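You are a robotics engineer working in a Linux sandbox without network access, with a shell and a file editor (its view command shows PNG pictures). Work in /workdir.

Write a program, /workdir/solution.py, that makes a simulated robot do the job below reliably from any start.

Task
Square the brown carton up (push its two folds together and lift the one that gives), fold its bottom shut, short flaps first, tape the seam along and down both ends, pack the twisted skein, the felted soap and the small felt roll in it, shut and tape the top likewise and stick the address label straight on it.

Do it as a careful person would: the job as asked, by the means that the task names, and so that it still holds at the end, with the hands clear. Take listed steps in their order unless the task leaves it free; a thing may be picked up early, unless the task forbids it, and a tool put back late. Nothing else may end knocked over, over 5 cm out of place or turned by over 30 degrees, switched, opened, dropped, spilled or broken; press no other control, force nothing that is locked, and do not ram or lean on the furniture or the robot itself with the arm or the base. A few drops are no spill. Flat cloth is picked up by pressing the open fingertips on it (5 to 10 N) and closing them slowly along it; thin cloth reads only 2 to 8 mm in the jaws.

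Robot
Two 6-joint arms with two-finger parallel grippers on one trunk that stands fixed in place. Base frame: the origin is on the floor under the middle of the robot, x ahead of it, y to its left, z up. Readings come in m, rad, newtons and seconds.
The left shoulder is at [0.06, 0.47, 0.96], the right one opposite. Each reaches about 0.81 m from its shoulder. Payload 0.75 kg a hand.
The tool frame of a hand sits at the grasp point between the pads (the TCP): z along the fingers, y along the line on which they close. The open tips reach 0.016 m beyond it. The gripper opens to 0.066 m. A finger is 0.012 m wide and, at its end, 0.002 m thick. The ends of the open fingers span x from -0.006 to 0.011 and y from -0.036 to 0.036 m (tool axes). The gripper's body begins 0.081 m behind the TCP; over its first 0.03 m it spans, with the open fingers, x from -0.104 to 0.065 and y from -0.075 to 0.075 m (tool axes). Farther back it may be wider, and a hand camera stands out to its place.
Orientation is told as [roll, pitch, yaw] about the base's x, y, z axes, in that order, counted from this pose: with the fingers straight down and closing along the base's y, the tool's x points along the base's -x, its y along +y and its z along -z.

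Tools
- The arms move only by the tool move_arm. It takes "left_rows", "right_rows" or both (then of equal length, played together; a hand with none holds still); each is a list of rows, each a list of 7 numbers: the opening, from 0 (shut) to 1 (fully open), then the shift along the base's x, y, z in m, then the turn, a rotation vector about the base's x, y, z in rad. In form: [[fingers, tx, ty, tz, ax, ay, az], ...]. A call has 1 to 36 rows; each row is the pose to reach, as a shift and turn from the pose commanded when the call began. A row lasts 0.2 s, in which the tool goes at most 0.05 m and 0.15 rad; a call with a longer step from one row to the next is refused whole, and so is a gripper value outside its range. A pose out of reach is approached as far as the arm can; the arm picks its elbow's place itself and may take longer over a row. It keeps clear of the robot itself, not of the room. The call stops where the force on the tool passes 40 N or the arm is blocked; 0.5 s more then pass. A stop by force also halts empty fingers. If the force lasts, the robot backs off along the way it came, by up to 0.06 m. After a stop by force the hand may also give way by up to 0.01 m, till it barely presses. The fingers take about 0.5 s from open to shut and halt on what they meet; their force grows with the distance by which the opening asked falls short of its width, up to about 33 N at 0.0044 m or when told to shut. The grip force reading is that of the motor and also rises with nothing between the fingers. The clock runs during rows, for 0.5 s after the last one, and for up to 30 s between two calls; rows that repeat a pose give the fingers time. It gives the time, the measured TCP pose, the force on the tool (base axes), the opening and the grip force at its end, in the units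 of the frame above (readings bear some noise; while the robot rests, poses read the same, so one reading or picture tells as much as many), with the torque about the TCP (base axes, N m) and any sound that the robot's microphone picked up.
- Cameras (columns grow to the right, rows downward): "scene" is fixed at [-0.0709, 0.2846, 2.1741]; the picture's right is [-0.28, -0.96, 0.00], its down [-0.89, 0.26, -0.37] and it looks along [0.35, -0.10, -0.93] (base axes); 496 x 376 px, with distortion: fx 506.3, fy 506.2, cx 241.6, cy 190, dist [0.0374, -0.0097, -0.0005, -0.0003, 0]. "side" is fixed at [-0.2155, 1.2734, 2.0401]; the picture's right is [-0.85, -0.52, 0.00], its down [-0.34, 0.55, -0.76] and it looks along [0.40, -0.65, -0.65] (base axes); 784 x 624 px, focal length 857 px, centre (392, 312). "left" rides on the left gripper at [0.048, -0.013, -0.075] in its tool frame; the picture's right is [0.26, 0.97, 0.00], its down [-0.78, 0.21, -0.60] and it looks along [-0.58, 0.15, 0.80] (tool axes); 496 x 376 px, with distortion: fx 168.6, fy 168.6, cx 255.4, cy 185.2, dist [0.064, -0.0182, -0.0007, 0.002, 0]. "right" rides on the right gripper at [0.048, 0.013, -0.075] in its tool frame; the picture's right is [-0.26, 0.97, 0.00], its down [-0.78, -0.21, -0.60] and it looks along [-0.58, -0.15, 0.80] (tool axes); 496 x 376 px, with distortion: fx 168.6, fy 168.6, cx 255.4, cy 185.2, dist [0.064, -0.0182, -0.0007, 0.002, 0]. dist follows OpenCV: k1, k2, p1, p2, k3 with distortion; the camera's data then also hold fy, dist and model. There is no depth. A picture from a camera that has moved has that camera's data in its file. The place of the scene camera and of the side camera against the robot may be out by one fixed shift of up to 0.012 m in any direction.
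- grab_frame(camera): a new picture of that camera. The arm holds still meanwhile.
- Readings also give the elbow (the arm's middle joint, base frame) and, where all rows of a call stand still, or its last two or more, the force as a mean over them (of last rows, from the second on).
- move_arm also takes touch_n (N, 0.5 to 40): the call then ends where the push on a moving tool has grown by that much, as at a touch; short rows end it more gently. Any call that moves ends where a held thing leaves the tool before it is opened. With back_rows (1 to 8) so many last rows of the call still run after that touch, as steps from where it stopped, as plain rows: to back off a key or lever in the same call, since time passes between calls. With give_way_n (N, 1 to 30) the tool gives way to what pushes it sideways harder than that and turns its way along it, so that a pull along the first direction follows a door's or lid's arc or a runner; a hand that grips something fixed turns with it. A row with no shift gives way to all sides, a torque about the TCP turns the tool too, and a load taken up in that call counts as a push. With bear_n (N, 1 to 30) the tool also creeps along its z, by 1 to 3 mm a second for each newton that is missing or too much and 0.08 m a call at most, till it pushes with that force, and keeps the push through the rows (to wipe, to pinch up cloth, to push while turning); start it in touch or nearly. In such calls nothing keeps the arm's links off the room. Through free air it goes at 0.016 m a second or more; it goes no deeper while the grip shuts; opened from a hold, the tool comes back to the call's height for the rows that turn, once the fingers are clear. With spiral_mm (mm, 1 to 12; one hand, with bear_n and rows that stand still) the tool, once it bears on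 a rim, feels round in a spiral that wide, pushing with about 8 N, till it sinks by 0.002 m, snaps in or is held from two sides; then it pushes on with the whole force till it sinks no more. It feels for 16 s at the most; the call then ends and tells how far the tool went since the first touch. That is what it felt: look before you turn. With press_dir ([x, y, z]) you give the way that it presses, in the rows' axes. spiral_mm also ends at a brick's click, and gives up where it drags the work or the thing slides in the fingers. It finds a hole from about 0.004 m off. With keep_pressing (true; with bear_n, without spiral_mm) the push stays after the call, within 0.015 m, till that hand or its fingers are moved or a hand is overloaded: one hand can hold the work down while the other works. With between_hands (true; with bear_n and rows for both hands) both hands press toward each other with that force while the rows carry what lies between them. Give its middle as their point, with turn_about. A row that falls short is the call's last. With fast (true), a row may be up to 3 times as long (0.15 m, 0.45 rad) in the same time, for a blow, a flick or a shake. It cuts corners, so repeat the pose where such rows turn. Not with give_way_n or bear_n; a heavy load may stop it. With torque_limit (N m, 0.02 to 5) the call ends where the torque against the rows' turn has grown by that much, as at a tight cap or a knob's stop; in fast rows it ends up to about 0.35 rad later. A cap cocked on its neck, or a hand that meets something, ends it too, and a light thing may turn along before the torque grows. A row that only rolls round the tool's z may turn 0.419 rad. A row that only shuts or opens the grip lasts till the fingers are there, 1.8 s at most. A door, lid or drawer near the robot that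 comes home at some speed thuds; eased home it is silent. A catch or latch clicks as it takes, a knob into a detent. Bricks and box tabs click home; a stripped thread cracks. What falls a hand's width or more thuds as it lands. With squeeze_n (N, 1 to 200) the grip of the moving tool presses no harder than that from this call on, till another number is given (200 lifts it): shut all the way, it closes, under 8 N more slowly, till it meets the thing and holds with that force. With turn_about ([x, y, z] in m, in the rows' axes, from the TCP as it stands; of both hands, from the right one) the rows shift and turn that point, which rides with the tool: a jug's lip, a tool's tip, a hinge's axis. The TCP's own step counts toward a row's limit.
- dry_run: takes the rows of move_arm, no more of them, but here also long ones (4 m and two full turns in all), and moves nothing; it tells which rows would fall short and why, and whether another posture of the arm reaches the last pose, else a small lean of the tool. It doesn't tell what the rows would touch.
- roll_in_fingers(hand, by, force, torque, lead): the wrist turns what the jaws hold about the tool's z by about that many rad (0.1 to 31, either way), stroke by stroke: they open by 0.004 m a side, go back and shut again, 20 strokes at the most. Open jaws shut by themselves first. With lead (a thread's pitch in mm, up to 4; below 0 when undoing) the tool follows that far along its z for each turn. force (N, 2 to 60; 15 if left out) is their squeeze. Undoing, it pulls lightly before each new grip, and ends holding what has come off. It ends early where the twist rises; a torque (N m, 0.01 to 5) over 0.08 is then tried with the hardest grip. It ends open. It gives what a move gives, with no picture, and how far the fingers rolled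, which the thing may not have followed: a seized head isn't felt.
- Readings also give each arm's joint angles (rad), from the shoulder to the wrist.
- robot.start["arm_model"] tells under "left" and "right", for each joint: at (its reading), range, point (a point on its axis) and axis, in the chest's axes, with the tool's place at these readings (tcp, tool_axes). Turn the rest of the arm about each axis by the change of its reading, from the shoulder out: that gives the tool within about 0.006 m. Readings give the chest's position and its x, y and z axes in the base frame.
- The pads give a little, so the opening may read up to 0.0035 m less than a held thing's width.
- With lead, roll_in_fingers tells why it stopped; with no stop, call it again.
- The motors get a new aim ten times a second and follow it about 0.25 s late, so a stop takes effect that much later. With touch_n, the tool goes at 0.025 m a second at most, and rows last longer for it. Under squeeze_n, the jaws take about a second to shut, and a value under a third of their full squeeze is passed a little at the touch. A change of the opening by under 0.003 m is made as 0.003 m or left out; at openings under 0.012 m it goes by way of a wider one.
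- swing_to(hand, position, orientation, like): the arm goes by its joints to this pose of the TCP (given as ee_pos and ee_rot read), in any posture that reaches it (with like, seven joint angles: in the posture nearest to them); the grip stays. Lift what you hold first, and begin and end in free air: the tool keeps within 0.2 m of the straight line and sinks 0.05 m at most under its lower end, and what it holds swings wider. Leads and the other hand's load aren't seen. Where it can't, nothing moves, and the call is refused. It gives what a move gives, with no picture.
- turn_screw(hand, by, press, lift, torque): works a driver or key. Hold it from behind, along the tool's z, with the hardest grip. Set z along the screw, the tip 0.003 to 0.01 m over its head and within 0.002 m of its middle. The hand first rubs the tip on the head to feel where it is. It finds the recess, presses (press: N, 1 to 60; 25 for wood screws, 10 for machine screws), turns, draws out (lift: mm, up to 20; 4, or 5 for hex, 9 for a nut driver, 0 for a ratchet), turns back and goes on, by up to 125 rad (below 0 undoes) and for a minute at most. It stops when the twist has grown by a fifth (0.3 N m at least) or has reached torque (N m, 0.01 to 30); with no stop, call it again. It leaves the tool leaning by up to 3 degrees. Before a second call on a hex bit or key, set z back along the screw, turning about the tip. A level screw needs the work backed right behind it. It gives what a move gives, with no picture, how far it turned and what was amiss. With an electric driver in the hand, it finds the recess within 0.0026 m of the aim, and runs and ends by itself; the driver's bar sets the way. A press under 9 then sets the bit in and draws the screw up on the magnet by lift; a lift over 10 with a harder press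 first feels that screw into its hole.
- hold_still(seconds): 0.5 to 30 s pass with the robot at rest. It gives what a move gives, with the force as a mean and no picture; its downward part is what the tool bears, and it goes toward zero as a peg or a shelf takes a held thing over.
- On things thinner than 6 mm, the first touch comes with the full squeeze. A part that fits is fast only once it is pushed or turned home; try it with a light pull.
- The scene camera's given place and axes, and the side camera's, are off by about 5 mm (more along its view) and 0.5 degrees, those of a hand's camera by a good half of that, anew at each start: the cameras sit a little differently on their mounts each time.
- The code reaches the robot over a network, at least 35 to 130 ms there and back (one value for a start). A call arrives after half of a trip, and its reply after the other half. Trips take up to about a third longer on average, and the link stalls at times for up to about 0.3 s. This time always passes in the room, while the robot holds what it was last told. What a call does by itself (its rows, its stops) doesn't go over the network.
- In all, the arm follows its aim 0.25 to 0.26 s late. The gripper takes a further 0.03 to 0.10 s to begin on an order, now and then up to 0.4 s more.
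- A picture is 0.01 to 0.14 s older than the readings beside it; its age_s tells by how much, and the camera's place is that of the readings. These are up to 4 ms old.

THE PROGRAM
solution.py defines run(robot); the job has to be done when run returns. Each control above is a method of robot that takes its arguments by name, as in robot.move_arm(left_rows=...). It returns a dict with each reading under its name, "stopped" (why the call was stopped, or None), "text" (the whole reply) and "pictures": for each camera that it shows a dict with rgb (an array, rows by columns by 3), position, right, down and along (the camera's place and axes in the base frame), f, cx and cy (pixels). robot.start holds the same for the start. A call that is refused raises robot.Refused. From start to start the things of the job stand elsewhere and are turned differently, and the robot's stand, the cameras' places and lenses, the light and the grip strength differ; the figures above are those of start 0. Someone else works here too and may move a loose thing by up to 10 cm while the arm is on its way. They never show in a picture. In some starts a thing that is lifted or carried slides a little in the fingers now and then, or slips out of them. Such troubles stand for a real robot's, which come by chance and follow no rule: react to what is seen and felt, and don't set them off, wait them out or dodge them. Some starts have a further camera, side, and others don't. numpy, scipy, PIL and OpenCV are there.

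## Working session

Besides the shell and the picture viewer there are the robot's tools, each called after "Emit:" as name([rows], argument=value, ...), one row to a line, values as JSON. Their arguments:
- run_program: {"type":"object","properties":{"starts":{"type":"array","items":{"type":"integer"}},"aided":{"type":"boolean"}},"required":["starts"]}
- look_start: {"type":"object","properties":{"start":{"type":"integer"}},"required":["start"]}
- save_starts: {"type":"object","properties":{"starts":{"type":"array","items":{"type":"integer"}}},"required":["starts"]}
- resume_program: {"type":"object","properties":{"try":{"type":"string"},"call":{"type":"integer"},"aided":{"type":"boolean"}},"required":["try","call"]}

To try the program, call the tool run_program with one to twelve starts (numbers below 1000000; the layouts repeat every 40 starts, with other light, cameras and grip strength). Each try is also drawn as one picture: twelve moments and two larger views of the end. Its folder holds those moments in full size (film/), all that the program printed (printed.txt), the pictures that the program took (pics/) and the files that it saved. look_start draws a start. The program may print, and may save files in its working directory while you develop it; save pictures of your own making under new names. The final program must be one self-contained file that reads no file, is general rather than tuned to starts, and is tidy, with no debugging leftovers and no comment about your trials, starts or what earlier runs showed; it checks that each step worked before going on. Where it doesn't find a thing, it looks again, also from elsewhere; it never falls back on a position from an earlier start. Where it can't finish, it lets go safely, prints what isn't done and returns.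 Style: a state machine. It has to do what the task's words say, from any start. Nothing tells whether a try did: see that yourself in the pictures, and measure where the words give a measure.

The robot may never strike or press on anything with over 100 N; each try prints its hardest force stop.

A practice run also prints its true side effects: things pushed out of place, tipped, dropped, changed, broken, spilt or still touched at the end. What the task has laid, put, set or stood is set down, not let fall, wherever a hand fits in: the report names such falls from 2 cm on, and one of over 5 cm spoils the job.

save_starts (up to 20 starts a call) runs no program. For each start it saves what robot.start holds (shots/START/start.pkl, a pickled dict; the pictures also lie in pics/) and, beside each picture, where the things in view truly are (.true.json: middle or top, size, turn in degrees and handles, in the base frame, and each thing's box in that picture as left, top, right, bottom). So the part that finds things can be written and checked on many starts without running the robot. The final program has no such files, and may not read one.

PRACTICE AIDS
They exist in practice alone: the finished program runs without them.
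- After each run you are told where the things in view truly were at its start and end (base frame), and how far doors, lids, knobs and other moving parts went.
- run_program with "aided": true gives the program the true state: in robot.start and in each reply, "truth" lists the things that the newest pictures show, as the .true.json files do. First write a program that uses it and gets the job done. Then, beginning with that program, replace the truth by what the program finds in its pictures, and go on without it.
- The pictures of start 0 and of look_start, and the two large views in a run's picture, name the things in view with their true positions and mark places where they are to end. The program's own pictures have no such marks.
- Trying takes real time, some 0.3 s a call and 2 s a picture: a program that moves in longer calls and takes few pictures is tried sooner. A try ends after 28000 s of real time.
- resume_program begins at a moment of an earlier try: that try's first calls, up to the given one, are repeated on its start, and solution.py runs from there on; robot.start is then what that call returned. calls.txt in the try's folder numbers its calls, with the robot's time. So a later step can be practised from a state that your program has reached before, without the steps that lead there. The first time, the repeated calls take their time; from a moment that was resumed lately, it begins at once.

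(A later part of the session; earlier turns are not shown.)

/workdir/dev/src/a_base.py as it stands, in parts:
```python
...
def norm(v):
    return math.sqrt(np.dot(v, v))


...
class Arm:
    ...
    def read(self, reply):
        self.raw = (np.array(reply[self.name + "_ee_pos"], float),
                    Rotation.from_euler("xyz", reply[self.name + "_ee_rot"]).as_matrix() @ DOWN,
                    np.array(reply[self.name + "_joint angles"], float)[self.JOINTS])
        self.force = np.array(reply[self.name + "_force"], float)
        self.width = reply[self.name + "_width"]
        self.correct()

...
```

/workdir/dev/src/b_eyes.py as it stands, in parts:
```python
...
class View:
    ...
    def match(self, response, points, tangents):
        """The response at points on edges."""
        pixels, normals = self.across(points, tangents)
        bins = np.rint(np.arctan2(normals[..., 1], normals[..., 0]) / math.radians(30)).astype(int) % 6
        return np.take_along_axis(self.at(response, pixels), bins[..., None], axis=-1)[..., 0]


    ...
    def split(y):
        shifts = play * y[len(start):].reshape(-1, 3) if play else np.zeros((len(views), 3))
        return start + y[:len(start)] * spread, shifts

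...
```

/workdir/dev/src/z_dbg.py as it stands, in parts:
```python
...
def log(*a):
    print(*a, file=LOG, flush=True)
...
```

```bash
cd /workdir && for f in runs/1[0-5]*/log.txt; do grep -A2 "STOP.*left the tool" $f | grep -E "^ \[" | grep -v stick_label | sed 's/  */ /g; s/\[ /[/g; s/ \]/]/g' | cut -c1-130 | sed "s|^|${f:5:13}|"; done
```

```text
100_start4/lo [136 219s fold_far:1514] r [0.404 -0.032 0.88] e[-4 4 0] r0 F[-9 -9 4] w0.0116
100_start4/lo [137 226s jaws:384] r [0.405 -0.033 0.88] e[-3 4 0] r1 F[-7 -6 4] w0.0061
100_start4/lo [688 1200s fold_far:1514] r [0.395 -0.055 0.812] e[-1 4 2] r1 F[3 4 1] w0.0133
100_start4/lo [689 1206s jaws:384] r [0.397 -0.057 0.812] e[1 2 2] r0 F[3 3 2] w0.0061
100_start5/lo [122 202s fold_far:1514] r [0.405 -0.043 0.882] e[-5 4 2] r0 F[-7 -7 6] w0.0119
100_start5/lo [123 208s jaws:384] r [0.406 -0.043 0.881] e[-4 4 1] r0 F[-8 -10 6] w0.0061
100_start5/lo [432 776s fold_far:1514] r [0.384 -0.089 0.812] e[-7 9 2] r1 F[0 6 1] w0.0125
100_start5/lo [433 783s jaws:384] r [0.386 -0.091 0.812] e[-5 7 2] r1 F[2 5 1] w0.0061
100_start7/lo [178 268s fold_far:1514] r [0.41 -0.069 0.882] e[-2 2 2] r0 F[-7 -7 5] w0.0123
100_start7/lo [179 274s jaws:384] r [0.41 -0.069 0.881] e[-1 2 1] r0 F[-7 -7 5] w0.0063
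113_start7/lo [111 163s crease_far:1571] r [0.407 -0.071 0.882] e[0 3 2] r1 F[5 8 4] w0.0252
115_start11/l [104 191s crease_far:1571] r [0.441 -0.077 0.882] e[2 0 2] r0 F[2 0 3] w0.013
115_start11/l [105 192s jaws:392] r [0.44 -0.078 0.881] e[1 -1 1] r1 F[-2 -3 2] w0.0061
115_start12/l [114 200s crease_far:1571] r [0.408 -0.075 0.881] e[2 1 1] r1 F[-5 -8 3] w0.0116
115_start12/l [115 206s jaws:392] r [0.409 -0.075 0.881] e[2 0 1] r1 F[-5 -7 3] w0.0061
115_start12/l [362 650s crease_far:1571] r [0.412 -0.075 0.812] e[0 1 2] r0 F[2 3 5] w0.0119
115_start12/l [363 656s jaws:392] r [0.413 -0.075 0.812] e[1 0 1] r0 F[1 1 5] w0.0063
115_start13/l [115 198s crease_far:1571] r [0.44 -0.063 0.881] e[2 2 1] r0 F[-7 -8 4] w0.0143
115_start13/l [116 204s jaws:392] r [0.441 -0.064 0.88] e[3 1 0] r0 F[-6 -9 5] w0.007
115_start14/l [142 259s crease_far:1571] r [0.41 -0.043 0.883] e[1 2 3] r1 F[1 1 8] w0.0119
115_start14/l [143 261s jaws:392] r [0.411 -0.044 0.882] e[1 2 2] r1 F[1 2 8] w0.0054
115_start8/lo [102 178s crease_far:1571] r [0.429 -0.077 0.882] e[1 1 2] r0 F[-5 -7 5] w0.0136
115_start8/lo [103 184s jaws:392] r [0.43 -0.078 0.881] e[2 0 1] r1 F[-2 -4 5] w0.0064
115_start9/lo [131 249s crease_far:1571] r [0.41 -0.074 0.881] e[0 2 1] r1 F[5 7 4] w0.0118
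115_start9/lo [132 251s jaws:392] r [0.411 -0.075 0.881] e[2 1 1] r1 F[-1 -2 2] w0.0058
115_start9/lo [396 720s crease_far:1571] r [0.406 -0.076 0.811] e[0 2 0] r0 F[-4 -6 5] w0.0138
115_start9/lo [397 726s jaws:392] r [0.407 -0.077 0.81] e[1 1 0] r0 F[-5 -8 4] w0.0064
117_start13/l [431 730s jaws:392] r [0.439 -0.068 0.811] e[2 3 0] r0 F[6 7 1] w0.0151
117_start13/l [432 732s jaws:392] r [0.439 -0.068 0.811] e[3 3 1] r0 F[-1 -3 0] w0.0658
117_start16/l [153 246s crease_far:1585] r [0.405 -0.104 0.882] e[0 3 2] r1 F[3 4 4] w0.0259
117_start16/l [155 249s jaws:392] r [0.405 -0.106 0.882] e[-1 2 2] r0 F[1 1 2] w0.0163
117_start16/l [156 251s jaws:392] r [0.404 -0.106 0.881] e[-1 2 1] r0 F[0 -1 1] w0.0659
117_start17/l [92 166s crease_far:1585] r [0.404 -0.074 0.881] e[1 2 1] r0 F[4 6 2] w0.0257
117_start17/l [93 168s jaws:392] r [0.405 -0.075 0.881] e[2 1 1] r1 F[4 4 5] w0.0175
117_start17/l [361 658s crease_far:1585] r [0.401 -0.073 0.811] e[-2 3 0] r0 F[0 2 0] w0.026
117_start17/l [362 659s jaws:392] r [0.402 -0.076 0.811] e[-1 1 0] r0 F[1 2 1] w0.0163
117_start19/l [102 183s crease_far:1585] r [0.402 -0.072 0.882] e[-1 3 2] r0 F[2 3 3] w0.0256
117_start19/l [103 184s jaws:392] r [0.403 -0.073 0.881] e[0 1 1] r0 F[-3 -3 1] w0.0166
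117_start19/l [372 682s crease_far:1585] r [0.398 -0.073 0.811] e[-3 4 0] r0 F[-1 0 4] w0.0252
117_start19/l [373 684s jaws:392] r [0.399 -0.076 0.808] e[-2 0 -2] r0 F[0 0 4] w0.0151
117_start48/l [103 178s jaws:392] r [0.434 -0.075 0.882] e[1 2 2] r1 F[-6 -6 5] w0.0166
117_start48/l [104 179s jaws:392] r [0.435 -0.074 0.881] e[2 2 1] r1 F[-2 -2 2] w0.0656
117_start48/l [365 637s crease_far:1585] r [0.433 -0.072 0.811] e[-2 3 1] r1 F[-5 -6 3] w0.0259
117_start48/l [367 640s jaws:392] r [0.433 -0.071 0.81] e[-3 4 0] r1 F[6 10 2] w0.0163
117_start48/l [368 642s jaws:392] r [0.433 -0.075 0.808] e[-2 0 -2] r0 F[0 2 -2] w0.0659
123_start15/l [428 781s jaws:396] r [0.404 -0.075 0.81] e[-1 3 -1] r0 F[4 7 -1] w0.0166
123_start15/l [429 783s jaws:396] r [0.405 -0.078 0.809] e[0 0 -1] r0 F[4 6 -1] w0.0659
123_start16/l [112 200s jaws:396] r [0.407 -0.077 0.882] e[2 0 2] r1 F[1 -1 3] w0.0154
123_start16/l [113 202s jaws:396] r [0.405 -0.076 0.882] e[0 2 2] r0 F[0 1 2] w0.0656
123_start16/l [398 699s jaws:396] r [0.406 -0.077 0.811] e[0 0 1] r0 F[-5 -6 -2] w0.015
123_start16/l [399 701s jaws:396] r [0.406 -0.075 0.813] e[1 1 3] r0 F[-1 -2 3] w0.0659
123_start31/l [116 194s jaws:396] r [0.44 -0.074 0.879] e[0 2 -1] r0 F[2 2 1] w0.0151
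123_start31/l [117 196s jaws:396] r [0.44 -0.074 0.879] e[0 1 -1] r0 F[3 4 1] w0.0659
123_start31/l [383 652s jaws:396] r [0.438 -0.075 0.81] e[-2 3 0] r0 F[-7 -8 5] w0.0158
123_start31/l [384 653s jaws:396] r [0.438 -0.075 0.808] e[-1 3 -2] r0 F[-4 -4 1] w0.0659
123_start33/l [421 716s crease_far:1644] r [0.397 -0.071 0.812] e[-5 5 2] r1 F[-2 1 2] w0.0264
123_start33/l [423 718s jaws:396] r [0.4 -0.074 0.812] e[-2 2 2] r0 F[2 3 1] w0.016
123_start33/l [424 720s jaws:396] r [0.401 -0.074 0.812] e[-1 2 2] r0 F[2 1 3] w0.0656
123_start37/l [116 198s jaws:396] r [0.433 -0.076 0.882] e[1 -1 2] r1 F[0 -1 6] w0.0146
123_start37/l [117 200s jaws:396] r [0.432 -0.076 0.882] e[0 -1 2] r1 F[-2 -3 -1] w0.0658
129_start20/l [96 178s jaws:398] r [0.408 -0.074 0.881] e[1 2 1] r0 F[3 4 1] w0.0155
129_start20/l [97 180s jaws:398] r [0.407 -0.074 0.881] e[0 1 1] r0 F[3 4 2] w0.0659
129_start20/l [365 666s jaws:398] r [0.402 -0.074 0.813] e[1 3 2] r1 F[1 3 0] w0.0166
129_start20/l [366 667s jaws:398] r [0.402 -0.074 0.812] e[1 3 2] r1 F[3 2 1] w0.0655
129_start23/l [92 171s crease_far:1676] r [0.432 -0.077 0.88] e[-1 2 0] r1 F[-6 -6 -1] w0.0257
129_start23/l [93 172s jaws:398] r [0.433 -0.078 0.88] e[0 1 0] r0 F[-6 -8 0] w0.017
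129_start25/l [103 179s jaws:398] r [0.44 -0.075 0.884] e[3 1 4] r1 F[3 4 7] w0.015
129_start25/l [104 182s jaws:398] r [0.44 -0.075 0.884] e[3 1 4] r1 F[2 4 1] w0.0658
129_start25/l [365 633s crease_far:1676] r [0.437 -0.072 0.813] e[-1 4 2] r1 F[1 3 2] w0.0257
129_start25/l [366 635s jaws:398] r [0.438 -0.075 0.813] e[0 2 2] r1 F[2 1 2] w0.0169
129_start27/l [102 188s crease_far:1676] r [0.399 -0.073 0.881] e[-2 3 1] r0 F[0 0 1] w0.0252
129_start27/l [104 191s jaws:398] r [0.402 -0.075 0.881] e[1 0 1] r0 F[-1 -2 1] w0.0159
129_start27/l [105 193s jaws:398] r [0.402 -0.075 0.881] e[1 0 1] r0 F[-2 -1 3] w0.066
129_start27/l [370 650s crease_far:1676] r [0.399 -0.072 0.812] e[-2 5 1] r1 F[4 7 0] w0.0261
129_start27/l [372 652s jaws:398] r [0.401 -0.076 0.811] e[0 1 1] r0 F[3 4 5] w0.0147
129_start27/l [373 654s jaws:398] r [0.402 -0.075 0.811] e[1 1 1] r0 F[-1 0 1] w0.0657
129_start28/l [94 168s jaws:398] r [0.404 -0.073 0.881] e[1 3 1] r1 F[4 8 6] w0.0144
129_start28/l [95 171s jaws:398] r [0.404 -0.073 0.881] e[0 3 1] r1 F[1 1 0] w0.066
129_start28/l [448 790s jaws:398] r [0.399 -0.076 0.811] e[-1 1 0] r0 F[-8 -9 7] w0.0149
129_start28/l [449 793s jaws:398] r [0.399 -0.075 0.811] e[-1 1 0] r0 F[-3 -3 0] w0.066
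129_start29/l [94 166s jaws:398] r [0.403 -0.077 0.882] e[1 0 2] r1 F[-2 -4 2] w0.0147
129_start29/l [95 168s jaws:398] r [0.402 -0.076 0.881] e[0 1 1] r1 F[-1 -2 3] w0.066
132_start25/l [102 192s crease_far:1688] r [0.443 -0.07 0.883] e[0 5 3] r1 F[4 6 3] w0.0255
132_start25/l [104 195s jaws:398] r [0.445 -0.072 0.883] e[2 2 3] r1 F[6 6 6] w0.0123
132_start25/l [105 197s jaws:398] r [0.445 -0.072 0.883] e[2 2 3] r1 F[2 2 1] w0.066
132_start25/l [373 655s crease_far:1688] r [0.435 -0.072 0.812] e[-1 4 1] r1 F[4 5 1] w0.0251
132_start25/l [375 657s jaws:398] r [0.437 -0.075 0.812] e[1 1 1] r0 F[0 -2 2] w0.0121
132_start25/l [376 659s jaws:398] r [0.435 -0.074 0.812] e[-1 2 1] r0 F[0 0 0] w0.066
132_start30/l [103 186s jaws:398] r [0.406 -0.075 0.877] e[1 -1 -3] r1 F[0 0 4] w0.0121
132_start30/l [104 188s jaws:398] r [0.403 -0.074 0.874] e[-3 1 -6] r1 F[-2 -2 2] w0.066
132_start30/l [374 672s crease_far:1688] r [0.4 -0.074 0.81] e[-3 3 0] r0 F[-4 -3 4] w0.0253
132_start30/l [376 675s jaws:398] r [0.402 -0.075 0.809] e[-1 2 -1] r0 F[5 8 -3] w0.0133
132_start30/l [377 677s jaws:398] r [0.403 -0.074 0.812] e[0 3 1] r0 F[6 8 -1] w0.066
132_start34/l [102 186s crease_far:1688] r [0.439 -0.072 0.883] e[-1 3 3] r1 F[-1 0 4] w0.0267
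132_start34/l [104 189s jaws:398] r [0.437 -0.072 0.882] e[-3 3 2] r0 F[-4 -5 1] w0.0139
132_start34/l [105 192s jaws:398] r [0.437 -0.071 0.883] e[-3 4 3] r0 F[-3 -4 -1] w0.0659
132_start34/l [379 683s jaws:398] r [0.438 -0.077 0.812] e[0 0 1] r0 F[-3 -4 3] w0.0109
132_start34/l [380 685s jaws:398] r [0.438 -0.076 0.812] e[0 1 1] r1 F[1 2 3] w0.0657
132_start35/l [102 194s jaws:398] r [0.401 -0.076 0.879] e[-2 0 -1] r0 F[2 4 2] w0.0112
132_start35/l [103 196s jaws:398] r [0.401 -0.075 0.879] e[-2 0 -1] r0 F[0 0 2] w0.0659
132_start35/l [373 669s crease_far:1688] r [0.4 -0.074 0.811] e[-4 3 0] r0 F[-5 -4 0] w0.0256
132_start35/l [375 671s jaws:398] r [0.402 -0.076 0.811] e[-1 1 0] r0 F[-3 -1 4] w0.0126
132_start35/l [376 674s jaws:398] r [0.402 -0.076 0.811] e[-1 1 0] r0 F[1 0 2] w0.0659
132_start36/l [117 198s jaws:398] r [0.402 -0.074 0.881] e[0 3 1] r0 F[2 2 3] w0.0143
132_start36/l [118 200s jaws:398] r [0.402 -0.075 0.881] e[0 3 1] r0 F[-2 -2 1] w0.066
132_start36/l [614 1052s jaws:398] r [0.402 -0.073 0.811] e[-2 3 0] r0 F[-3 -2 3] w0.0129
132_start36/l [615 1054s jaws:398] r [0.402 -0.072 0.811] e[-3 3 0] r1 F[-3 -4 1] w0.066
137_start38/l [128 214s jaws:398] r [0.409 -0.074 0.88] e[0 2 0] r1 F[-2 -3 3] w0.0117
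137_start38/l [129 215s jaws:398] r [0.41 -0.074 0.879] e[0 2 -1] r0 F[-4 -4 2] w0.0659
137_start38/l [405 691s jaws:398] r [0.402 -0.076 0.812] e[0 2 2] r1 F[1 1 4] w0.0117
137_start38/l [406 693s jaws:398] r [0.401 -0.077 0.811] e[-1 1 1] r1 F[1 2 3] w0.0659
137_start40/l [145 249s jaws:398] r [0.435 -0.075 0.881] e[3 0 1] r1 F[-5 -8 4] w0.0117
137_start40/l [146 251s jaws:398] r [0.431 -0.072 0.877] e[-1 4 -3] r0 F[0 0 2] w0.0655
137_start40/l [417 742s crease_far:1686] r [0.428 -0.071 0.811] e[-3 5 1] r1 F[2 5 1] w0.0254
137_start40/l [419 744s jaws:398] r [0.431 -0.075 0.811] e[0 2 1] r0 F[2 4 1] w0.0133
137_start40/l [420 746s jaws:398] r [0.43 -0.077 0.811] e[-1 0 1] r0 F[-1 -1 1] w0.0659
137_start41/l [102 179s crease_far:1686] r [0.404 -0.073 0.881] e[-2 2 1] r0 F[-2 -1 7] w0.0252
137_start41/l [103 180s jaws:398] r [0.406 -0.075 0.878] e[0 1 -2] r1 F[1 1 4] w0.0134
137_start41/l [398 692s jaws:398] r [0.404 -0.077 0.811] e[0 1 1] r0 F[2 1 1] w0.0111
137_start41/l [399 694s jaws:398] r [0.403 -0.077 0.811] e[-1 1 1] r0 F[0 0 0] w0.0655
137_start42/l [93 171s jaws:398] r [0.403 -0.076 0.883] e[2 0 3] r0 F[1 -1 3] w0.0109
137_start42/l [94 173s jaws:398] r [0.401 -0.074 0.882] e[0 2 2] r1 F[3 3 2] w0.0656
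137_start42/l [360 649s crease_far:1686] r [0.401 -0.074 0.812] e[-2 4 1] r0 F[6 8 1] w0.0259
137_start42/l [362 651s jaws:398] r [0.404 -0.076 0.811] e[1 1 1] r0 F[2 1 1] w0.0118
137_start42/l [363 653s jaws:398] r [0.404 -0.076 0.811] e[1 1 1] r0 F[-2 -2 2] w0.0659
137_start43/l [369 626s jaws:398] r [0.405 -0.075 0.811] e[-1 2 0] r0 F[-5 -8 7] w0.0133
137_start43/l [370 627s jaws:398] r [0.403 -0.075 0.806] e[-2 2 -5] r1 F[-3 -3 3] w0.066
137_start53/l [705 1206s jaws:398] r [0.439 -0.065 0.811] e[2 0 0] r0 F[-7 -9 6] w0.0139
137_start53/l [706 1208s jaws:398] r [0.439 -0.065 0.811] e[1 0 1] r1 F[-3 -4 0] w0.0659
138_start56/l [131 225s jaws:398] r [0.409 -0.078 0.881] e[1 1 1] r1 F[2 2 4] w0.0122
138_start56/l [132 227s jaws:398] r [0.409 -0.077 0.881] e[1 1 1] r1 F[0 1 2] w0.0655
138_start56/l [392 690s crease_far:1687] r [0.403 -0.075 0.812] e[-2 4 1] r0 F[1 3 1] w0.0258
138_start56/l [393 691s jaws:398] r [0.405 -0.079 0.812] e[0 0 1] r0 F[1 1 1] w0.0138
138_start81/l [108 192s crease_far:1687] r [0.398 -0.076 0.882] e[-2 3 2] r0 F[-3 -3 1] w0.0259
138_start81/l [109 194s jaws:398] r [0.4 -0.079 0.881] e[-1 0 1] r0 F[-4 -7 1] w0.0136
138_start82/l [358 629s jaws:398] r [0.405 -0.076 0.812] e[0 1 1] r0 F[0 0 4] w0.0138
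138_start82/l [359 631s jaws:398] r [0.405 -0.076 0.811] e[0 1 1] r0 F[3 4 2] w0.066
138_start83/l [92 155s crease_far:1687] r [0.41 -0.072 0.88] e[-1 2 0] r0 F[1 2 0] w0.0255
138_start83/l [94 157s jaws:398] r [0.414 -0.075 0.88] e[3 0 0] r1 F[5 3 5] w0.011
138_start83/l [95 159s jaws:398] r [0.411 -0.073 0.88] e[0 2 0] r1 F[0 0 0] w0.0661
138_start83/l [358 606s crease_far:1687] r [0.403 -0.074 0.811] e[-3 3 0] r0 F[0 2 -1] w0.0258
138_start83/l [359 607s jaws:398] r [0.405 -0.077 0.811] e[0 0 0] r0 F[2 2 0] w0.0139
140_start80/l [125 222s crease_far:1693] r [0.43 -0.073 0.882] e[1 2 2] r1 F[4 5 3] w0.0252
140_start80/l [126 224s jaws:404] r [0.43 -0.076 0.881] e[0 0 1] r1 F[3 5 3] w0.0115
140_start80/l [391 706s jaws:404] r [0.431 -0.075 0.812] e[0 1 1] r0 F[3 4 4] w0.0115
140_start80/l [392 708s jaws:404] r [0.43 -0.075 0.811] e[-1 2 1] r1 F[1 1 0] w0.0659
140_start84/l [100 196s crease_far:1693] r [0.419 -0.029 0.883] e[-1 3 3] r1 F[-3 -3 4] w0.0251
140_start84/l [102 200s jaws:404] r [0.421 -0.029 0.882] e[1 3 2] r1 F[2 6 1] w0.0125
140_start84/l [103 202s jaws:404] r [0.421 -0.029 0.882] e[1 3 2] r1 F[0 0 2] w0.0659
140_start85/l [104 195s crease_far:1693] r [0.401 -0.065 0.881] e[0 1 1] r0 F[-5 -7 4] w0.025
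140_start85/l [106 198s jaws:404] r [0.401 -0.066 0.88] e[0 0 0] r0 F[6 10 -1] w0.0128
140_start85/l [107 200s jaws:404] r [0.401 -0.066 0.882] e[0 0 2] r1 F[6 9 0] w0.0659
140_start85/l [369 668s crease_far:1693] r [0.401 -0.063 0.811] e[-2 4 0] r1 F[2 4 1] w0.0253
140_start85/l [371 671s jaws:404] r [0.403 -0.067 0.81] e[0 -1 0] r0 F[-4 -6 0] w0.0122
140_start85/l [372 673s jaws:404] r [0.403 -0.066 0.811] e[-1 1 0] r0 F[-2 -2 2] w0.0659
140_start86/l [103 190s crease_far:1693] r [0.436 -0.071 0.881] e[-2 5 1] r1 F[3 5 4] w0.0259
140_start86/l [105 192s jaws:404] r [0.437 -0.075 0.88] e[-1 2 0] r0 F[-1 0 0] w0.0111
140_start86/l [106 194s jaws:404] r [0.437 -0.075 0.881] e[-1 2 1] r0 F[2 3 2] w0.0659
140_start86/l [369 652s jaws:404] r [0.438 -0.076 0.812] e[0 1 2] r0 F[1 2 3] w0.0122
140_start86/l [370 653s jaws:404] r [0.438 -0.074 0.812] e[1 2 1] r1 F[5 5 1] w0.0659
140_start87/l [92 166s crease_far:1693] r [0.403 -0.075 0.877] e[-2 2 -2] r0 F[-3 -4 2] w0.0269
140_start87/l [94 170s jaws:404] r [0.406 -0.078 0.879] e[1 0 -1] r0 F[3 7 -2] w0.0122
140_start87/l [95 171s jaws:404] r [0.406 -0.077 0.883] e[1 0 3] r1 F[0 1 -3] w0.066
140_start87/l [364 627s jaws:404] r [0.41 -0.077 0.811] e[2 0 0] r0 F[-3 -7 9] w0.0109
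140_start87/l [365 629s jaws:404] r [0.41 -0.077 0.811] e[2 0 0] r0 F[0 2 2] w0.066
140_start88/l [112 202s crease_far:1693] r [0.434 -0.074 0.88] e[-2 2 0] r0 F[-1 0 2] w0.0254
140_start88/l [113 204s jaws:404] r [0.436 -0.076 0.88] e[1 0 0] r0 F[1 2 0] w0.0132
140_start88/l [381 672s jaws:404] r [0.438 -0.073 0.811] e[0 2 1] r1 F[1 0 2] w0.01
140_start88/l [382 674s jaws:404] r [0.436 -0.072 0.811] e[-2 3 1] r1 F[-2 -4 0] w0.0659
140_start88/l [432 753s take_gun:1788] r [0.469 -0.297 0.871] e[0 0 0] r0 F[0 1 0] w0.0 T0.03 g26
< truncated lines 171-223 >
...10 3] w0.0118
144_start94/l [114 205s jaws:409] r [0.405 -0.046 0.88] e[0 -1 0] r1 F[2 4 0] w0.066
144_start94/l [377 662s jaws:409] r [0.403 -0.045 0.811] e[0 1 0] r0 F[0 1 1] w0.0108
144_start94/l [378 664s jaws:409] r [0.402 -0.045 0.81] e[-1 0 0] r1 F[0 0 0] w0.0658
144_start95/l [137 228s crease_far:1707] r [0.402 -0.075 0.881] e[-2 2 1] r0 F[-4 -4 3] w0.0257
144_start95/l [139 231s jaws:409] r [0.404 -0.077 0.88] e[0 0 0] r0 F[2 2 3] w0.012
144_start95/l [140 232s jaws:409] r [0.402 -0.073 0.88] e[-2 3 0] r1 F[2 4 1] w0.066
144_start95/l [406 690s jaws:409] r [0.402 -0.077 0.812] e[0 2 2] r0 F[0 0 5] w0.0132
144_start95/l [407 692s jaws:409] r [0.4 -0.078 0.808] e[-2 1 -3] r0 F[-2 -1 2] w0.0655
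144_start96/l [115 195s crease_far:1707] r [0.4 -0.078 0.881] e[-2 2 1] r1 F[-4 -6 4] w0.0256
144_start96/l [117 197s jaws:409] r [0.404 -0.08 0.881] e[2 0 1] r0 F[4 4 0] w0.0119
144_start96/l [118 199s jaws:409] r [0.405 -0.08 0.881] e[3 0 1] r0 F[-2 -2 0] w0.0659
144_start96/l [380 649s jaws:409] r [0.407 -0.078 0.814] e[3 1 4] r0 F[1 0 6] w0.0133
144_start96/l [381 651s jaws:409] r [0.407 -0.078 0.814] e[2 0 4] r0 F[-2 -3 1] w0.0659
144_start97/l [103 180s crease_far:1707] r [0.403 -0.075 0.882] e[-1 1 2] r1 F[-2 -3 2] w0.0252
144_start97/l [106 183s jaws:409] r [0.404 -0.077 0.881] e[0 0 1] r0 F[-1 -1 2] w0.0123
144_start97/l [107 185s jaws:409] r [0.404 -0.077 0.881] e[0 0 1] r0 F[-2 -1 1] w0.0661
144_start97/l [370 663s crease_far:1707] r [0.402 -0.073 0.812] e[-2 4 1] r1 F[1 2 0] w0.0255
144_start97/l [372 665s jaws:409] r [0.404 -0.076 0.811] e[0 1 1] r0 F[0 1 3] w0.0126
144_start97/l [373 667s jaws:409] r [0.404 -0.075 0.811] e[0 1 1] r1 F[0 1 1] w0.0655
144_start98/l [366 637s crease_far:1707] r [0.402 -0.033 0.811] e[-2 3 1] r0 F[-8 -9 6] w0.0263
144_start98/l [368 640s jaws:409] r [0.403 -0.036 0.812] e[0 0 2] r0 F[7 11 -1] w0.0133
144_start98/l [369 642s jaws:409] r [0.402 -0.038 0.811] e[-1 -2 0] r0 F[3 5 -2] w0.0659
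144_start99/l [119 205s jaws:409] r [0.401 -0.074 0.878] e[-1 0 -2] r1 F[-5 -6 3] w0.0112
144_start99/l [120 207s jaws:409] r [0.4 -0.073 0.876] e[-1 1 -4] r1 F[-3 -4 1] w0.066
144_start99/l [382 686s jaws:409] r [0.402 -0.074 0.811] e[-2 1 1] r0 F[-2 -2 1] w0.0129
144_start99/l [383 688s jaws:409] r [0.402 -0.076 0.811] e[-1 -1 1] r1 F[-2 -2 2] w0.066
145_start102/ [93 167s jaws:409] r [0.402 -0.037 0.881] e[2 -1 1] r1 F[-4 -9 0] w0.0134
145_start102/ [94 169s jaws:409] r [0.401 -0.035 0.883] e[1 1 3] r0 F[-2 -5 2] w0.0659
145_start104/ [105 187s crease_far:1707] r [0.402 -0.069 0.882] e[-1 3 2] r0 F[1 1 2] w0.0252
145_start104/ [106 189s jaws:409] r [0.403 -0.071 0.882] e[0 1 2] r0 F[-1 -1 0] w0.0134
145_start104/ [369 646s crease_far:1707] r [0.402 -0.068 0.812] e[-2 3 2] r0 F[-1 -1 6] w0.0252
145_start104/ [371 648s jaws:409] r [0.405 -0.071 0.81] e[1 0 0] r0 F[4 3 1] w0.0117
145_start104/ [372 650s jaws:409] r [0.403 -0.069 0.81] e[-1 3 0] r0 F[2 3 0] w0.066
145_start105/ [103 184s crease_far:1707] r [0.432 -0.074 0.88] e[-2 3 0] r1 F[-1 1 1] w0.0261
145_start105/ [105 186s jaws:409] r [0.434 -0.076 0.881] e[0 1 1] r1 F[-1 -2 0] w0.0122
145_start105/ [106 188s jaws:409] r [0.435 -0.075 0.881] e[1 2 1] r1 F[-2 -4 0] w0.0661
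145_start105/ [373 643s crease_far:1707] r [0.435 -0.073 0.813] e[-2 4 3] r0 F[-3 -3 3] w0.0255
145_start105/ [375 645s jaws:409] r [0.437 -0.075 0.812] e[0 2 2] r0 F[2 1 4] w0.0136
145_start105/ [376 647s jaws:409] r [0.437 -0.072 0.813] e[0 5 2] r1 F[3 5 2] w0.0661
145_start107/ [103 181s jaws:409] r [0.405 -0.073 0.88] e[-1 2 0] r0 F[-3 -4 4] w0.0131
145_start107/ [104 183s jaws:409] r [0.405 -0.073 0.88] e[-1 2 0] r0 F[2 4 2] w0.066
145_start107/ [369 650s jaws:409] r [0.403 -0.075 0.811] e[0 2 1] r0 F[-2 -2 1] w0.0131
145_start107/ [370 652s jaws:409] r [0.402 -0.075 0.811] e[-1 2 1] r0 F[-1 0 0] w0.066
145_start108/ [92 165s crease_far:1707] r [0.401 -0.073 0.88] e[-2 2 0] r0 F[3 5 2] w0.0254
145_start108/ [94 168s jaws:409] r [0.403 -0.073 0.881] e[0 3 1] r1 F[4 4 0] w0.0116
145_start108/ [95 170s jaws:409] r [0.403 -0.073 0.881] e[0 3 1] r1 F[-1 -2 0] w0.0657
145_start108/ [361 642s jaws:409] r [0.404 -0.076 0.813] e[0 0 2] r0 F[-2 -4 3] w0.0116
145_start108/ [362 644s jaws:409] r [0.405 -0.076 0.813] e[0 0 2] r0 F[1 2 1] w0.066
145_start109/ [101 183s jaws:409] r [0.401 -0.077 0.879] e[0 -1 -1] r0 F[-2 -4 3] w0.0111
145_start109/ [102 185s jaws:409] r [0.397 -0.075 0.876] e[-4 0 -4] r1 F[-2 -3 2] w0.0659
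145_start109/ [372 652s jaws:409] r [0.403 -0.073 0.811] e[1 4 0] r0 F[-4 -4 2] w0.0128
145_start109/ [373 654s jaws:409] r [0.403 -0.073 0.81] e[1 4 0] r0 F[-2 -2 2] w0.0655
145_start110/ [102 182s crease_far:1707] r [0.4 -0.076 0.881] e[-1 1 1] r1 F[-3 -4 4] w0.0248
145_start110/ [104 185s jaws:409] r [0.403 -0.078 0.879] e[1 0 -1] r0 F[4 5 -2] w0.0123
145_start110/ [105 186s jaws:409] r [0.403 -0.077 0.882] e[1 1 2] r1 F[2 3 -2] w0.0658
145_start110/ [371 657s jaws:409] r [0.401 -0.078 0.811] e[0 0 0] r0 F[2 1 0] w0.0112
145_start110/ [372 659s jaws:409] r [0.4 -0.078 0.811] e[-1 1 0] r0 F[-2 -1 0] w0.0658
145_start111/ [122 212s crease_far:1707] r [0.439 -0.072 0.883] e[1 3 3] r1 F[4 6 2] w0.0258
145_start111/ [124 214s jaws:409] r [0.441 -0.074 0.882] e[3 0 2] r1 F[6 6 3] w0.0129
145_start111/ [125 216s jaws:409] r [0.439 -0.074 0.882] e[1 1 2] r0 F[3 2 1] w0.0661
145_start111/ [391 669s jaws:409] r [0.44 -0.076 0.811] e[0 1 0] r0 F[2 4 0] w0.0134
145_start111/ [392 671s jaws:409] r [0.44 -0.076 0.811] e[0 1 1] r0 F[4 5 0] w0.0661
145_start112/ [146 237s crease_far:1707] r [0.395 -0.074 0.88] e[-2 3 0] r0 F[-2 -3 3] w0.0253
145_start112/ [147 238s jaws:409] r [0.397 -0.075 0.88] e[-1 1 0] r0 F[1 2 4] w0.0139
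145_start112/ [414 702s jaws:409] r [0.399 -0.077 0.812] e[0 1 1] r0 F[-7 -8 7] w0.0133
145_start112/ [415 704s jaws:409] r [0.398 -0.075 0.809] e[-1 2 -2] r1 F[-4 -5 2] w0.0659
145_start113/ [148 270s crease_far:1707] r [0.402 -0.072 0.881] e[-1 4 1] r1 F[4 5 1] w0.0252
145_start113/ [150 273s jaws:409] r [0.403 -0.073 0.881] e[0 3 1] r1 F[4 6 5] w0.0116
145_start113/ [151 274s jaws:409] r [0.402 -0.073 0.88] e[-1 3 0] r1 F[3 4 2] w0.0658
145_start114/ [659 1066s jaws:409] r [0.442 -0.077 0.81] e[1 0 0] r0 F[-7 -9 6] w0.0122
145_start114/ [660 1068s jaws:409] r [0.441 -0.076 0.809] e[1 1 -1] r1 F[-2 -3 3] w0.066
146_start106/ [108 196s crease_far:1717] r [0.457 -0.067 0.881] e[1 1 1] r1 F[-5 -8 4] w0.0257
146_start106/ [110 199s jaws:413] r [0.456 -0.068 0.88] e[0 -1 0] r0 F[9 9 0] w0.0134
146_start106/ [111 201s jaws:413] r [0.455 -0.068 0.88] e[-1 -1 0] r1 F[8 8 0] w0.066
146_start114/ [102 185s crease_far:1717] r [0.437 -0.074 0.883] e[0 3 3] r1 F[-6 -6 6] w0.0257
146_start114/ [104 188s jaws:413] r [0.436 -0.077 0.88] e[-1 0 0] r0 F[8 10 0] w0.013
146_start114/ [105 189s jaws:413] r [0.435 -0.078 0.881] e[-2 -1 1] r0 F[2 1 -2] w0.066
146_start114/ [155 276s take_gun:1813] r [0.498 -0.256 0.873] e[0 0 0] r0 F[0 -1 0] w0.0 T0.08 g25
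146_start114/ [402 721s crease_far:1717] r [0.436 -0.073 0.814] e[-1 6 3] r1 F[0 0 6] w0.0254
146_start114/ [404 723s jaws:413] r [0.436 -0.075 0.813] e[-1 3 3] r1 F[2 1 3] w0.0118
146_start114/ [405 725s jaws:413] r [0.437 -0.076 0.812] e[-1 2 2] r0 F[0 -1 3] w0.066
146_start115/ [101 196s crease_far:1717] r [0.403 -0.072 0.882] e[0 4 2] r1 F[4 7 2] w0.0263
146_start115/ [103 199s jaws:413] r [0.402 -0.074 0.881] e[-2 1 1] r0 F[-1 -2 1] w0.0133
146_start115/ [104 201s jaws:413] r [0.402 -0.073 0.881] e[-1 3 1] r0 F[1 1 1] w0.0659
146_start115/ [375 670s jaws:413] r [0.404 -0.076 0.81] e[1 1 0] r0 F[-6 -10 7] w0.0112
146_start115/ [376 673s jaws:413] r [0.403 -0.076 0.81] e[0 2 0] r0 F[2 3 1] w0.0659
146_start116/ [102 180s crease_far:1717] r [0.403 -0.073 0.88] e[-1 3 0] r0 F[2 4 0] w0.0253
146_start116/ [103 182s jaws:413] r [0.403 -0.076 0.88] e[0 1 0] r0 F[2 2 1] w0.0131
146_start116/ [371 662s jaws:413] r [0.404 -0.075 0.813] e[0 2 2] r0 F[1 2 3] w0.0124
146_start116/ [372 664s jaws:413] r [0.404 -0.075 0.812] e[0 2 2] r1 F[-2 -2 1] w0.066
146_start117/ [119 201s jaws:413] r [0.438 -0.076 0.881] e[2 1 1] r1 F[-6 -8 4] w0.0124
146_start117/ [120 203s jaws:413] r [0.438 -0.076 0.882] e[1 1 2] r1 F[-2 -4 0] w0.066
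146_start117/ [395 670s crease_far:1717] r [0.432 -0.073 0.812] e[-2 4 1] r1 F[0 2 4] w0.0252
146_start117/ [397 673s jaws:413] r [0.433 -0.075 0.812] e[-1 2 1] r0 F[1 3 2] w0.0132
146_start117/ [398 674s jaws:413] r [0.434 -0.076 0.812] e[0 1 1] r0 F[1 0 0] w0.066
146_start118/ [136 240s crease_far:1717] r [0.398 -0.071 0.881] e[-2 3 1] r1 F[1 2 1] w0.0259
146_start118/ [137 241s jaws:413] r [0.399 -0.074 0.881] e[-1 0 1] r1 F[0 0 0] w0.0137
146_start118/ [405 698s jaws:413] r [0.402 -0.076 0.808] e[1 0 -2] r1 F[4 5 1] w0.0101
146_start118/ [406 700s jaws:413] r [0.401 -0.076 0.807] e[0 0 -4] r1 F[5 6 -1] w0.0659
146_start119/ [116 208s crease_far:1717] r [0.4 -0.077 0.881] e[-2 2 1] r0 F[-2 0 1] w0.0262
146_start119/ [118 210s jaws:413] r [0.403 -0.077 0.881] e[0 2 1] r1 F[-2 -2 2] w0.0134
146_start119/ [119 212s jaws:413] r [0.402 -0.076 0.881] e[0 3 1] r0 F[1 0 2] w0.066
146_start119/ [382 681s crease_far:1717] r [0.4 -0.074 0.811] e[-4 4 1] r0 F[-1 0 1] w0.0262
146_start119/ [384 683s jaws:413] r [0.403 -0.079 0.811] e[-1 0 0] r0 F[-3 -2 4] w0.0134
146_start119/ [385 685s jaws:413] r [0.404 -0.077 0.811] e[0 1 0] r0 F[0 0 2] w0.066
146_start146/ [109 192s crease_far:1717] r [0.455 -0.066 0.88] e[0 1 0] r0 F[-4 -5 4] w0.0265
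146_start146/ [111 195s jaws:413] r [0.455 -0.064 0.882] e[0 3 2] r0 F[6 8 0] w0.0141
146_start146/ [112 197s jaws:413] r [0.456 -0.065 0.884] e[1 2 4] r1 F[5 7 0] w0.0659
146_start146/ [654 1115s crease_far:1717] r [0.453 -0.072 0.811] e[-1 3 1] r0 F[-7 -8 7] w0.0251
146_start146/ [656 1118s jaws:413] r [0.454 -0.076 0.81] e[0 0 -1] r0 F[8 9 -3] w0.0127
146_start146/ [657 1119s jaws:413] r [0.452 -0.075 0.812] e[-2 0 1] r0 F[3 4 -3] w0.0659
147_start106/ [126 228s crease_far:1732] r [0.477 -0.072 0.882] e[-2 2 2] r0 F[-4 -6 1] w0.0253
147_start106/ [128 230s jaws:413] r [0.48 -0.074 0.882] e[2 0 2] r0 F[4 4 4] w0.0125
147_start106/ [129 232s jaws:413] r [0.479 -0.073 0.881] e[0 1 1] r1 F[4 4 1] w0.0658
147_start106/ [450 804s crease_far:1732] r [0.478 -0.071 0.811] e[-2 4 0] r0 F[1 3 1] w0.0251
147_start106/ [452 807s jaws:413] r [0.479 -0.074 0.81] e[0 0 -1] r0 F[3 2 0] w0.0114
147_start106/ [453 808s jaws:413] r [0.479 -0.074 0.81] e[0 1 -1] r0 F[0 2 0] w0.066
147_start146/ [127 225s crease_far:1732] r [0.48 -0.073 0.88] e[-1 1 0] r0 F[-3 -3 0] w0.0259
147_start146/ [129 229s jaws:413] r [0.481 -0.071 0.882] e[0 3 1] r1 F[3 3 1] w0.0126
147_start146/ [130 231s jaws:413] r [0.481 -0.07 0.881] e[0 4 1] r1 F[1 2 0] w0.0659
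147_start146/ [409 720s jaws:413] r [0.475 -0.076 0.81] e[2 0 0] r1 F[-1 -3 6] w0.009
147_start146/ [410 721s jaws:413] r [0.474 -0.075 0.809] e[1 1 -1] r0 F[-2 -1 2] w0.0659
150_start120/ [103 182s go:404] l [0.406 0.065 0.907] e[0 -1 0] r0 F[2 -2 -3] w0.0291 r [0.432 -0.076 0.88] e[-1 1 0] r0 F[3 5 1] w0.0117
150_start120/ [103 182s jaws:421] r [0.432 -0.076 0.88] e[-1 1 0] r0 F[3 5 1] w0.0117
150_start120/ [372 650s go:404] l [0.405 0.066 0.837] e[0 1 -1] r1 F[-1 0 -3] w0.0294 r [0.43 -0.075 0.811] e[1 1 1] r0 F[-7 -10 7] w0.0114
150_start120/ [372 650s jaws:421] r [0.43 -0.075 0.811] e[1 1 1] r0 F[-7 -10 7] w0.0114
150_start121/ [368 627s go:404] l [0.378 0.067 0.837] e[0 1 -1] r0 F[0 -1 -2] w0.0293 r [0.405 -0.076 0.813] e[2 1 2] r0 F[6 6 4] w0.0108
150_start121/ [368 627s jaws:421] r [0.405 -0.076 0.813] e[2 1 2] r0 F[6 6 4] w0.0108
150_start123/ [93 159s go:404] l [0.378 0.066 0.907] e[0 1 0] r0 F[3 -1 -1] w0.0291 r [0.407 -0.076 0.882] e[3 0 2] r1 F[-5 -7 6] w0.0133
150_start123/ [93 159s jaws:421] r [0.407 -0.076 0.882] e[3 0 2] r1 F[-5 -7 6] w0.0133
150_start123/ [369 618s go:404] l [0.378 0.067 0.836] e[1 1 -1] r0 F[1 -2 0] w0.0291 r [0.403 -0.074 0.811] e[-3 3 1] r0 F[-5 -5 4] w0.0259
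150_start123/ [369 618s crease_far:1741] r [0.403 -0.074 0.811] e[-3 3 1] r0 F[-5 -5 4] w0.0259
150_start123/ [371 622s go:404] l [0.379 0.067 0.836] e[1 2 -2] r0 F[4 -3 3] w0.0291 r [0.405 -0.076 0.811] e[-1 1 0] r0 F[5 7 0] w0.0126
150_start123/ [371 622s jaws:421] r [0.405 -0.076 0.811] e[-1 1 0] r0 F[5 7 0] w0.0126
150_start124/ [124 214s go:404] l [0.376 0.106 0.908] e[-1 0 1] r0 F[2 -3 -1] w0.029 r [0.402 -0.034 0.882] e[0 2 2] r0 F[-6 -8 5] w0.0255
150_start124/ [124 214s crease_far:1741] r [0.402 -0.034 0.882] e[0 2 2] r0 F[-6 -8 5] w0.0255
150_start124/ [126 216s go:404] l [0.377 0.107 0.901] e[-1 1 -6] r1 F[2 -1 6] w0.029 r [0.402 -0.036 0.881] e[1 0 1] r0 F[7 10 -1] w0.0116
150_start124/ [126 216s jaws:421] r [0.402 -0.036 0.881] e[1 0 1] r0 F[7 10 -1] w0.0116
150_start124/ [226 385s put_back:1234] r [0.396 -0.164 0.797] e[0 0 0] r0 F[1 -1 0] w0.0 T0.20 g24
150_start124/ [404 700s go:404] l [0.377 0.067 0.836] e[0 1 -1] r1 F[3 -4 -1] w0.0293 r [0.4 -0.074 0.809] e[-2 2 -1] r0 F[-2 -2 6] w0.0252
150_start124/ [404 700s crease_far:1741] r [0.4 -0.074 0.809] e[-2 2 -1] r0 F[-2 -2 6] w0.0252
150_start124/ [406 702s go:404] l [0.378 0.068 0.835] e[1 2 -2] r0 F[0 2 3] w0.0293 r [0.403 -0.076 0.809] e[0 0 -2] r0 F[7 7 -4] w0.0122
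150_start124/ [406 702s jaws:421] r [0.403 -0.076 0.809] e[0 0 -2] r0 F[7 7 -4] w0.0122
150_start125/ [147 259s go:404] l [0.376 0.073 0.908] e[-1 -2 1] r0 F[2 -6 -1] w0.0292 r [0.403 -0.063 0.882] e[0 3 2] r1 F[4 5 4] w0.0256
150_start125/ [147 259s crease_far:1741] r [0.403 -0.063 0.882] e[0 3 2] r1 F[4 5 4] w0.0256
150_start125/ [149 262s go:404] l [0.377 0.076 0.906] e[0 0 -1] r1 F[4 -3 5] w0.0292 r [0.405 -0.064 0.881] e[3 1 1] r1 F[2 4 1] w0.013
150_start125/ [149 262s jaws:421] r [0.405 -0.064 0.881] e[3 1 1] r1 F[2 4 1] w0.013
150_start125/ [411 715s go:404] l [0.376 0.075 0.838] e[-1 0 1] r0 F[3 -5 -2] w0.029 r [0.405 -0.061 0.812] e[-2 4 1] r0 F[5 6 4] w0.0254
150_start125/ [411 715s crease_far:1741] r [0.405 -0.061 0.812] e[-2 4 1] r0 F[5 6 4] w0.0254
150_start125/ [413 718s go:404] l [0.376 0.077 0.835] e[-1 1 -3] r1 F[-2 3 4] w0.029 r [0.408 -0.065 0.81] e[1 0 0] r0 F[-1 -2 4] w0.0111
150_start125/ [413 718s jaws:421] r [0.408 -0.065 0.81] e[1 0 0] r0 F[-1 -2 4] w0.0111
150_start125/ [464 797s take_gun:1844] r [0.502 -0.155 0.884] e[0 0 0] r0 F[-1 0 1] w0.0 T0.10 g26
150_start126/ [112 192s go:404] l [0.407 0.064 0.906] e[-2 -1 -1] r0 F[1 -1 -1] w0.0292 r [0.436 -0.073 0.88] e[1 1 0] r0 F[-5 -6 5] w0.0109
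150_start126/ [112 192s jaws:421] r [0.436 -0.073 0.88] e[1 1 0] r0 F[-5 -6 5] w0.0109
150_start126/ [379 664s go:404] l [0.408 0.066 0.838] e[-1 0 0] r0 F[-1 0 -2] w0.0292 r [0.431 -0.076 0.811] e[-1 1 1] r0 F[-3 -2 0] w0.0112
150_start126/ [379 664s jaws:421] r [0.431 -0.076 0.811] e[-1 1 1] r0 F[-3 -2 0] w0.0112
150_start127/ [93 170s go:404] l [0.376 0.065 0.908] e[-1 0 0] r0 F[1 -3 -2] w0.0291 r [0.401 -0.077 0.879] e[0 1 -1] r1 F[0 1 0] w0.0129
150_start127/ [93 170s jaws:421] r [0.401 -0.077 0.879] e[0 1 -1] r1 F[0 1 0] w0.0129
```

```bash
cd /workdir && cat > dev/moved.py <<'E'
import glob, re, sys, numpy as np
for d in sorted(sum((glob.glob(f"/workdir/runs/{r}_start*") for r in sys.argv[1:]), [])):
    try: t = open(d + "/log.txt").read()
    except OSError: continue
    last, out, st = {}, [], ""
    for l in t.split("\n"):
        if l.startswith("== "): st = l[3:]
        m = re.match(r"  spot (\w+) \[ *([-\d.]+) +([-\d.]+) +([-\d.]+) *\] ([\d.]+)", l)
        if m and float(m[5]) > 0.5 and not (m[1] == "label" and not st.startswith(("survey", "take_label"))):
            p = np.array([float(m[k]) for k in (2, 3, 4)])
            if m[1] in last and np.linalg.norm((p - last[m[1]])[:2]) > 0.028 and not ("clear" in t and m[1] in "skein roll soap"): out.append(f"{m[1]}@{st} {((p - last[m[1]]) * [1000, 1000, 1]).round().astype(int)}")
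            last[m[1]] = p
        if "has been moved" in l: out.append("carton@" + st)
    if out: print(d[14:].replace("start", ""), *out[:4], sep=" | ")
E
python3 dev/moved.py '13[7-9]' '14?' 150 | cut -c1-170
```

```text
137_53 | carton@fold_short 82 | gun@take_gun 385 [31 -5  1] | soap@pick 608 [-35 -10   1]
140_88 | gun@take_gun 454 [-16 -31   9] | gun@take_gun 512 [30 42 -4]
143_84 | carton@fold_short 80 | roll@pick 318 [-24  66   0]
144_101 | skein@pick 255 [56  3 -3]
144_102 | gun@take_gun 194 [34  1  0]
146_114 | gun@take_gun 177 [-16 -34  -2] | gun@take_gun 447 [27 31  3]
146_146 | roll@pick 577 [14 55  3] | roll@pick 577 [ 3 35 -1]
150_123 | skein@pick 241 [  6 -55   1]
150_124 | carton@fold_short 79
150_125 | gun@take_gun 486 [-14 -56  12]
```

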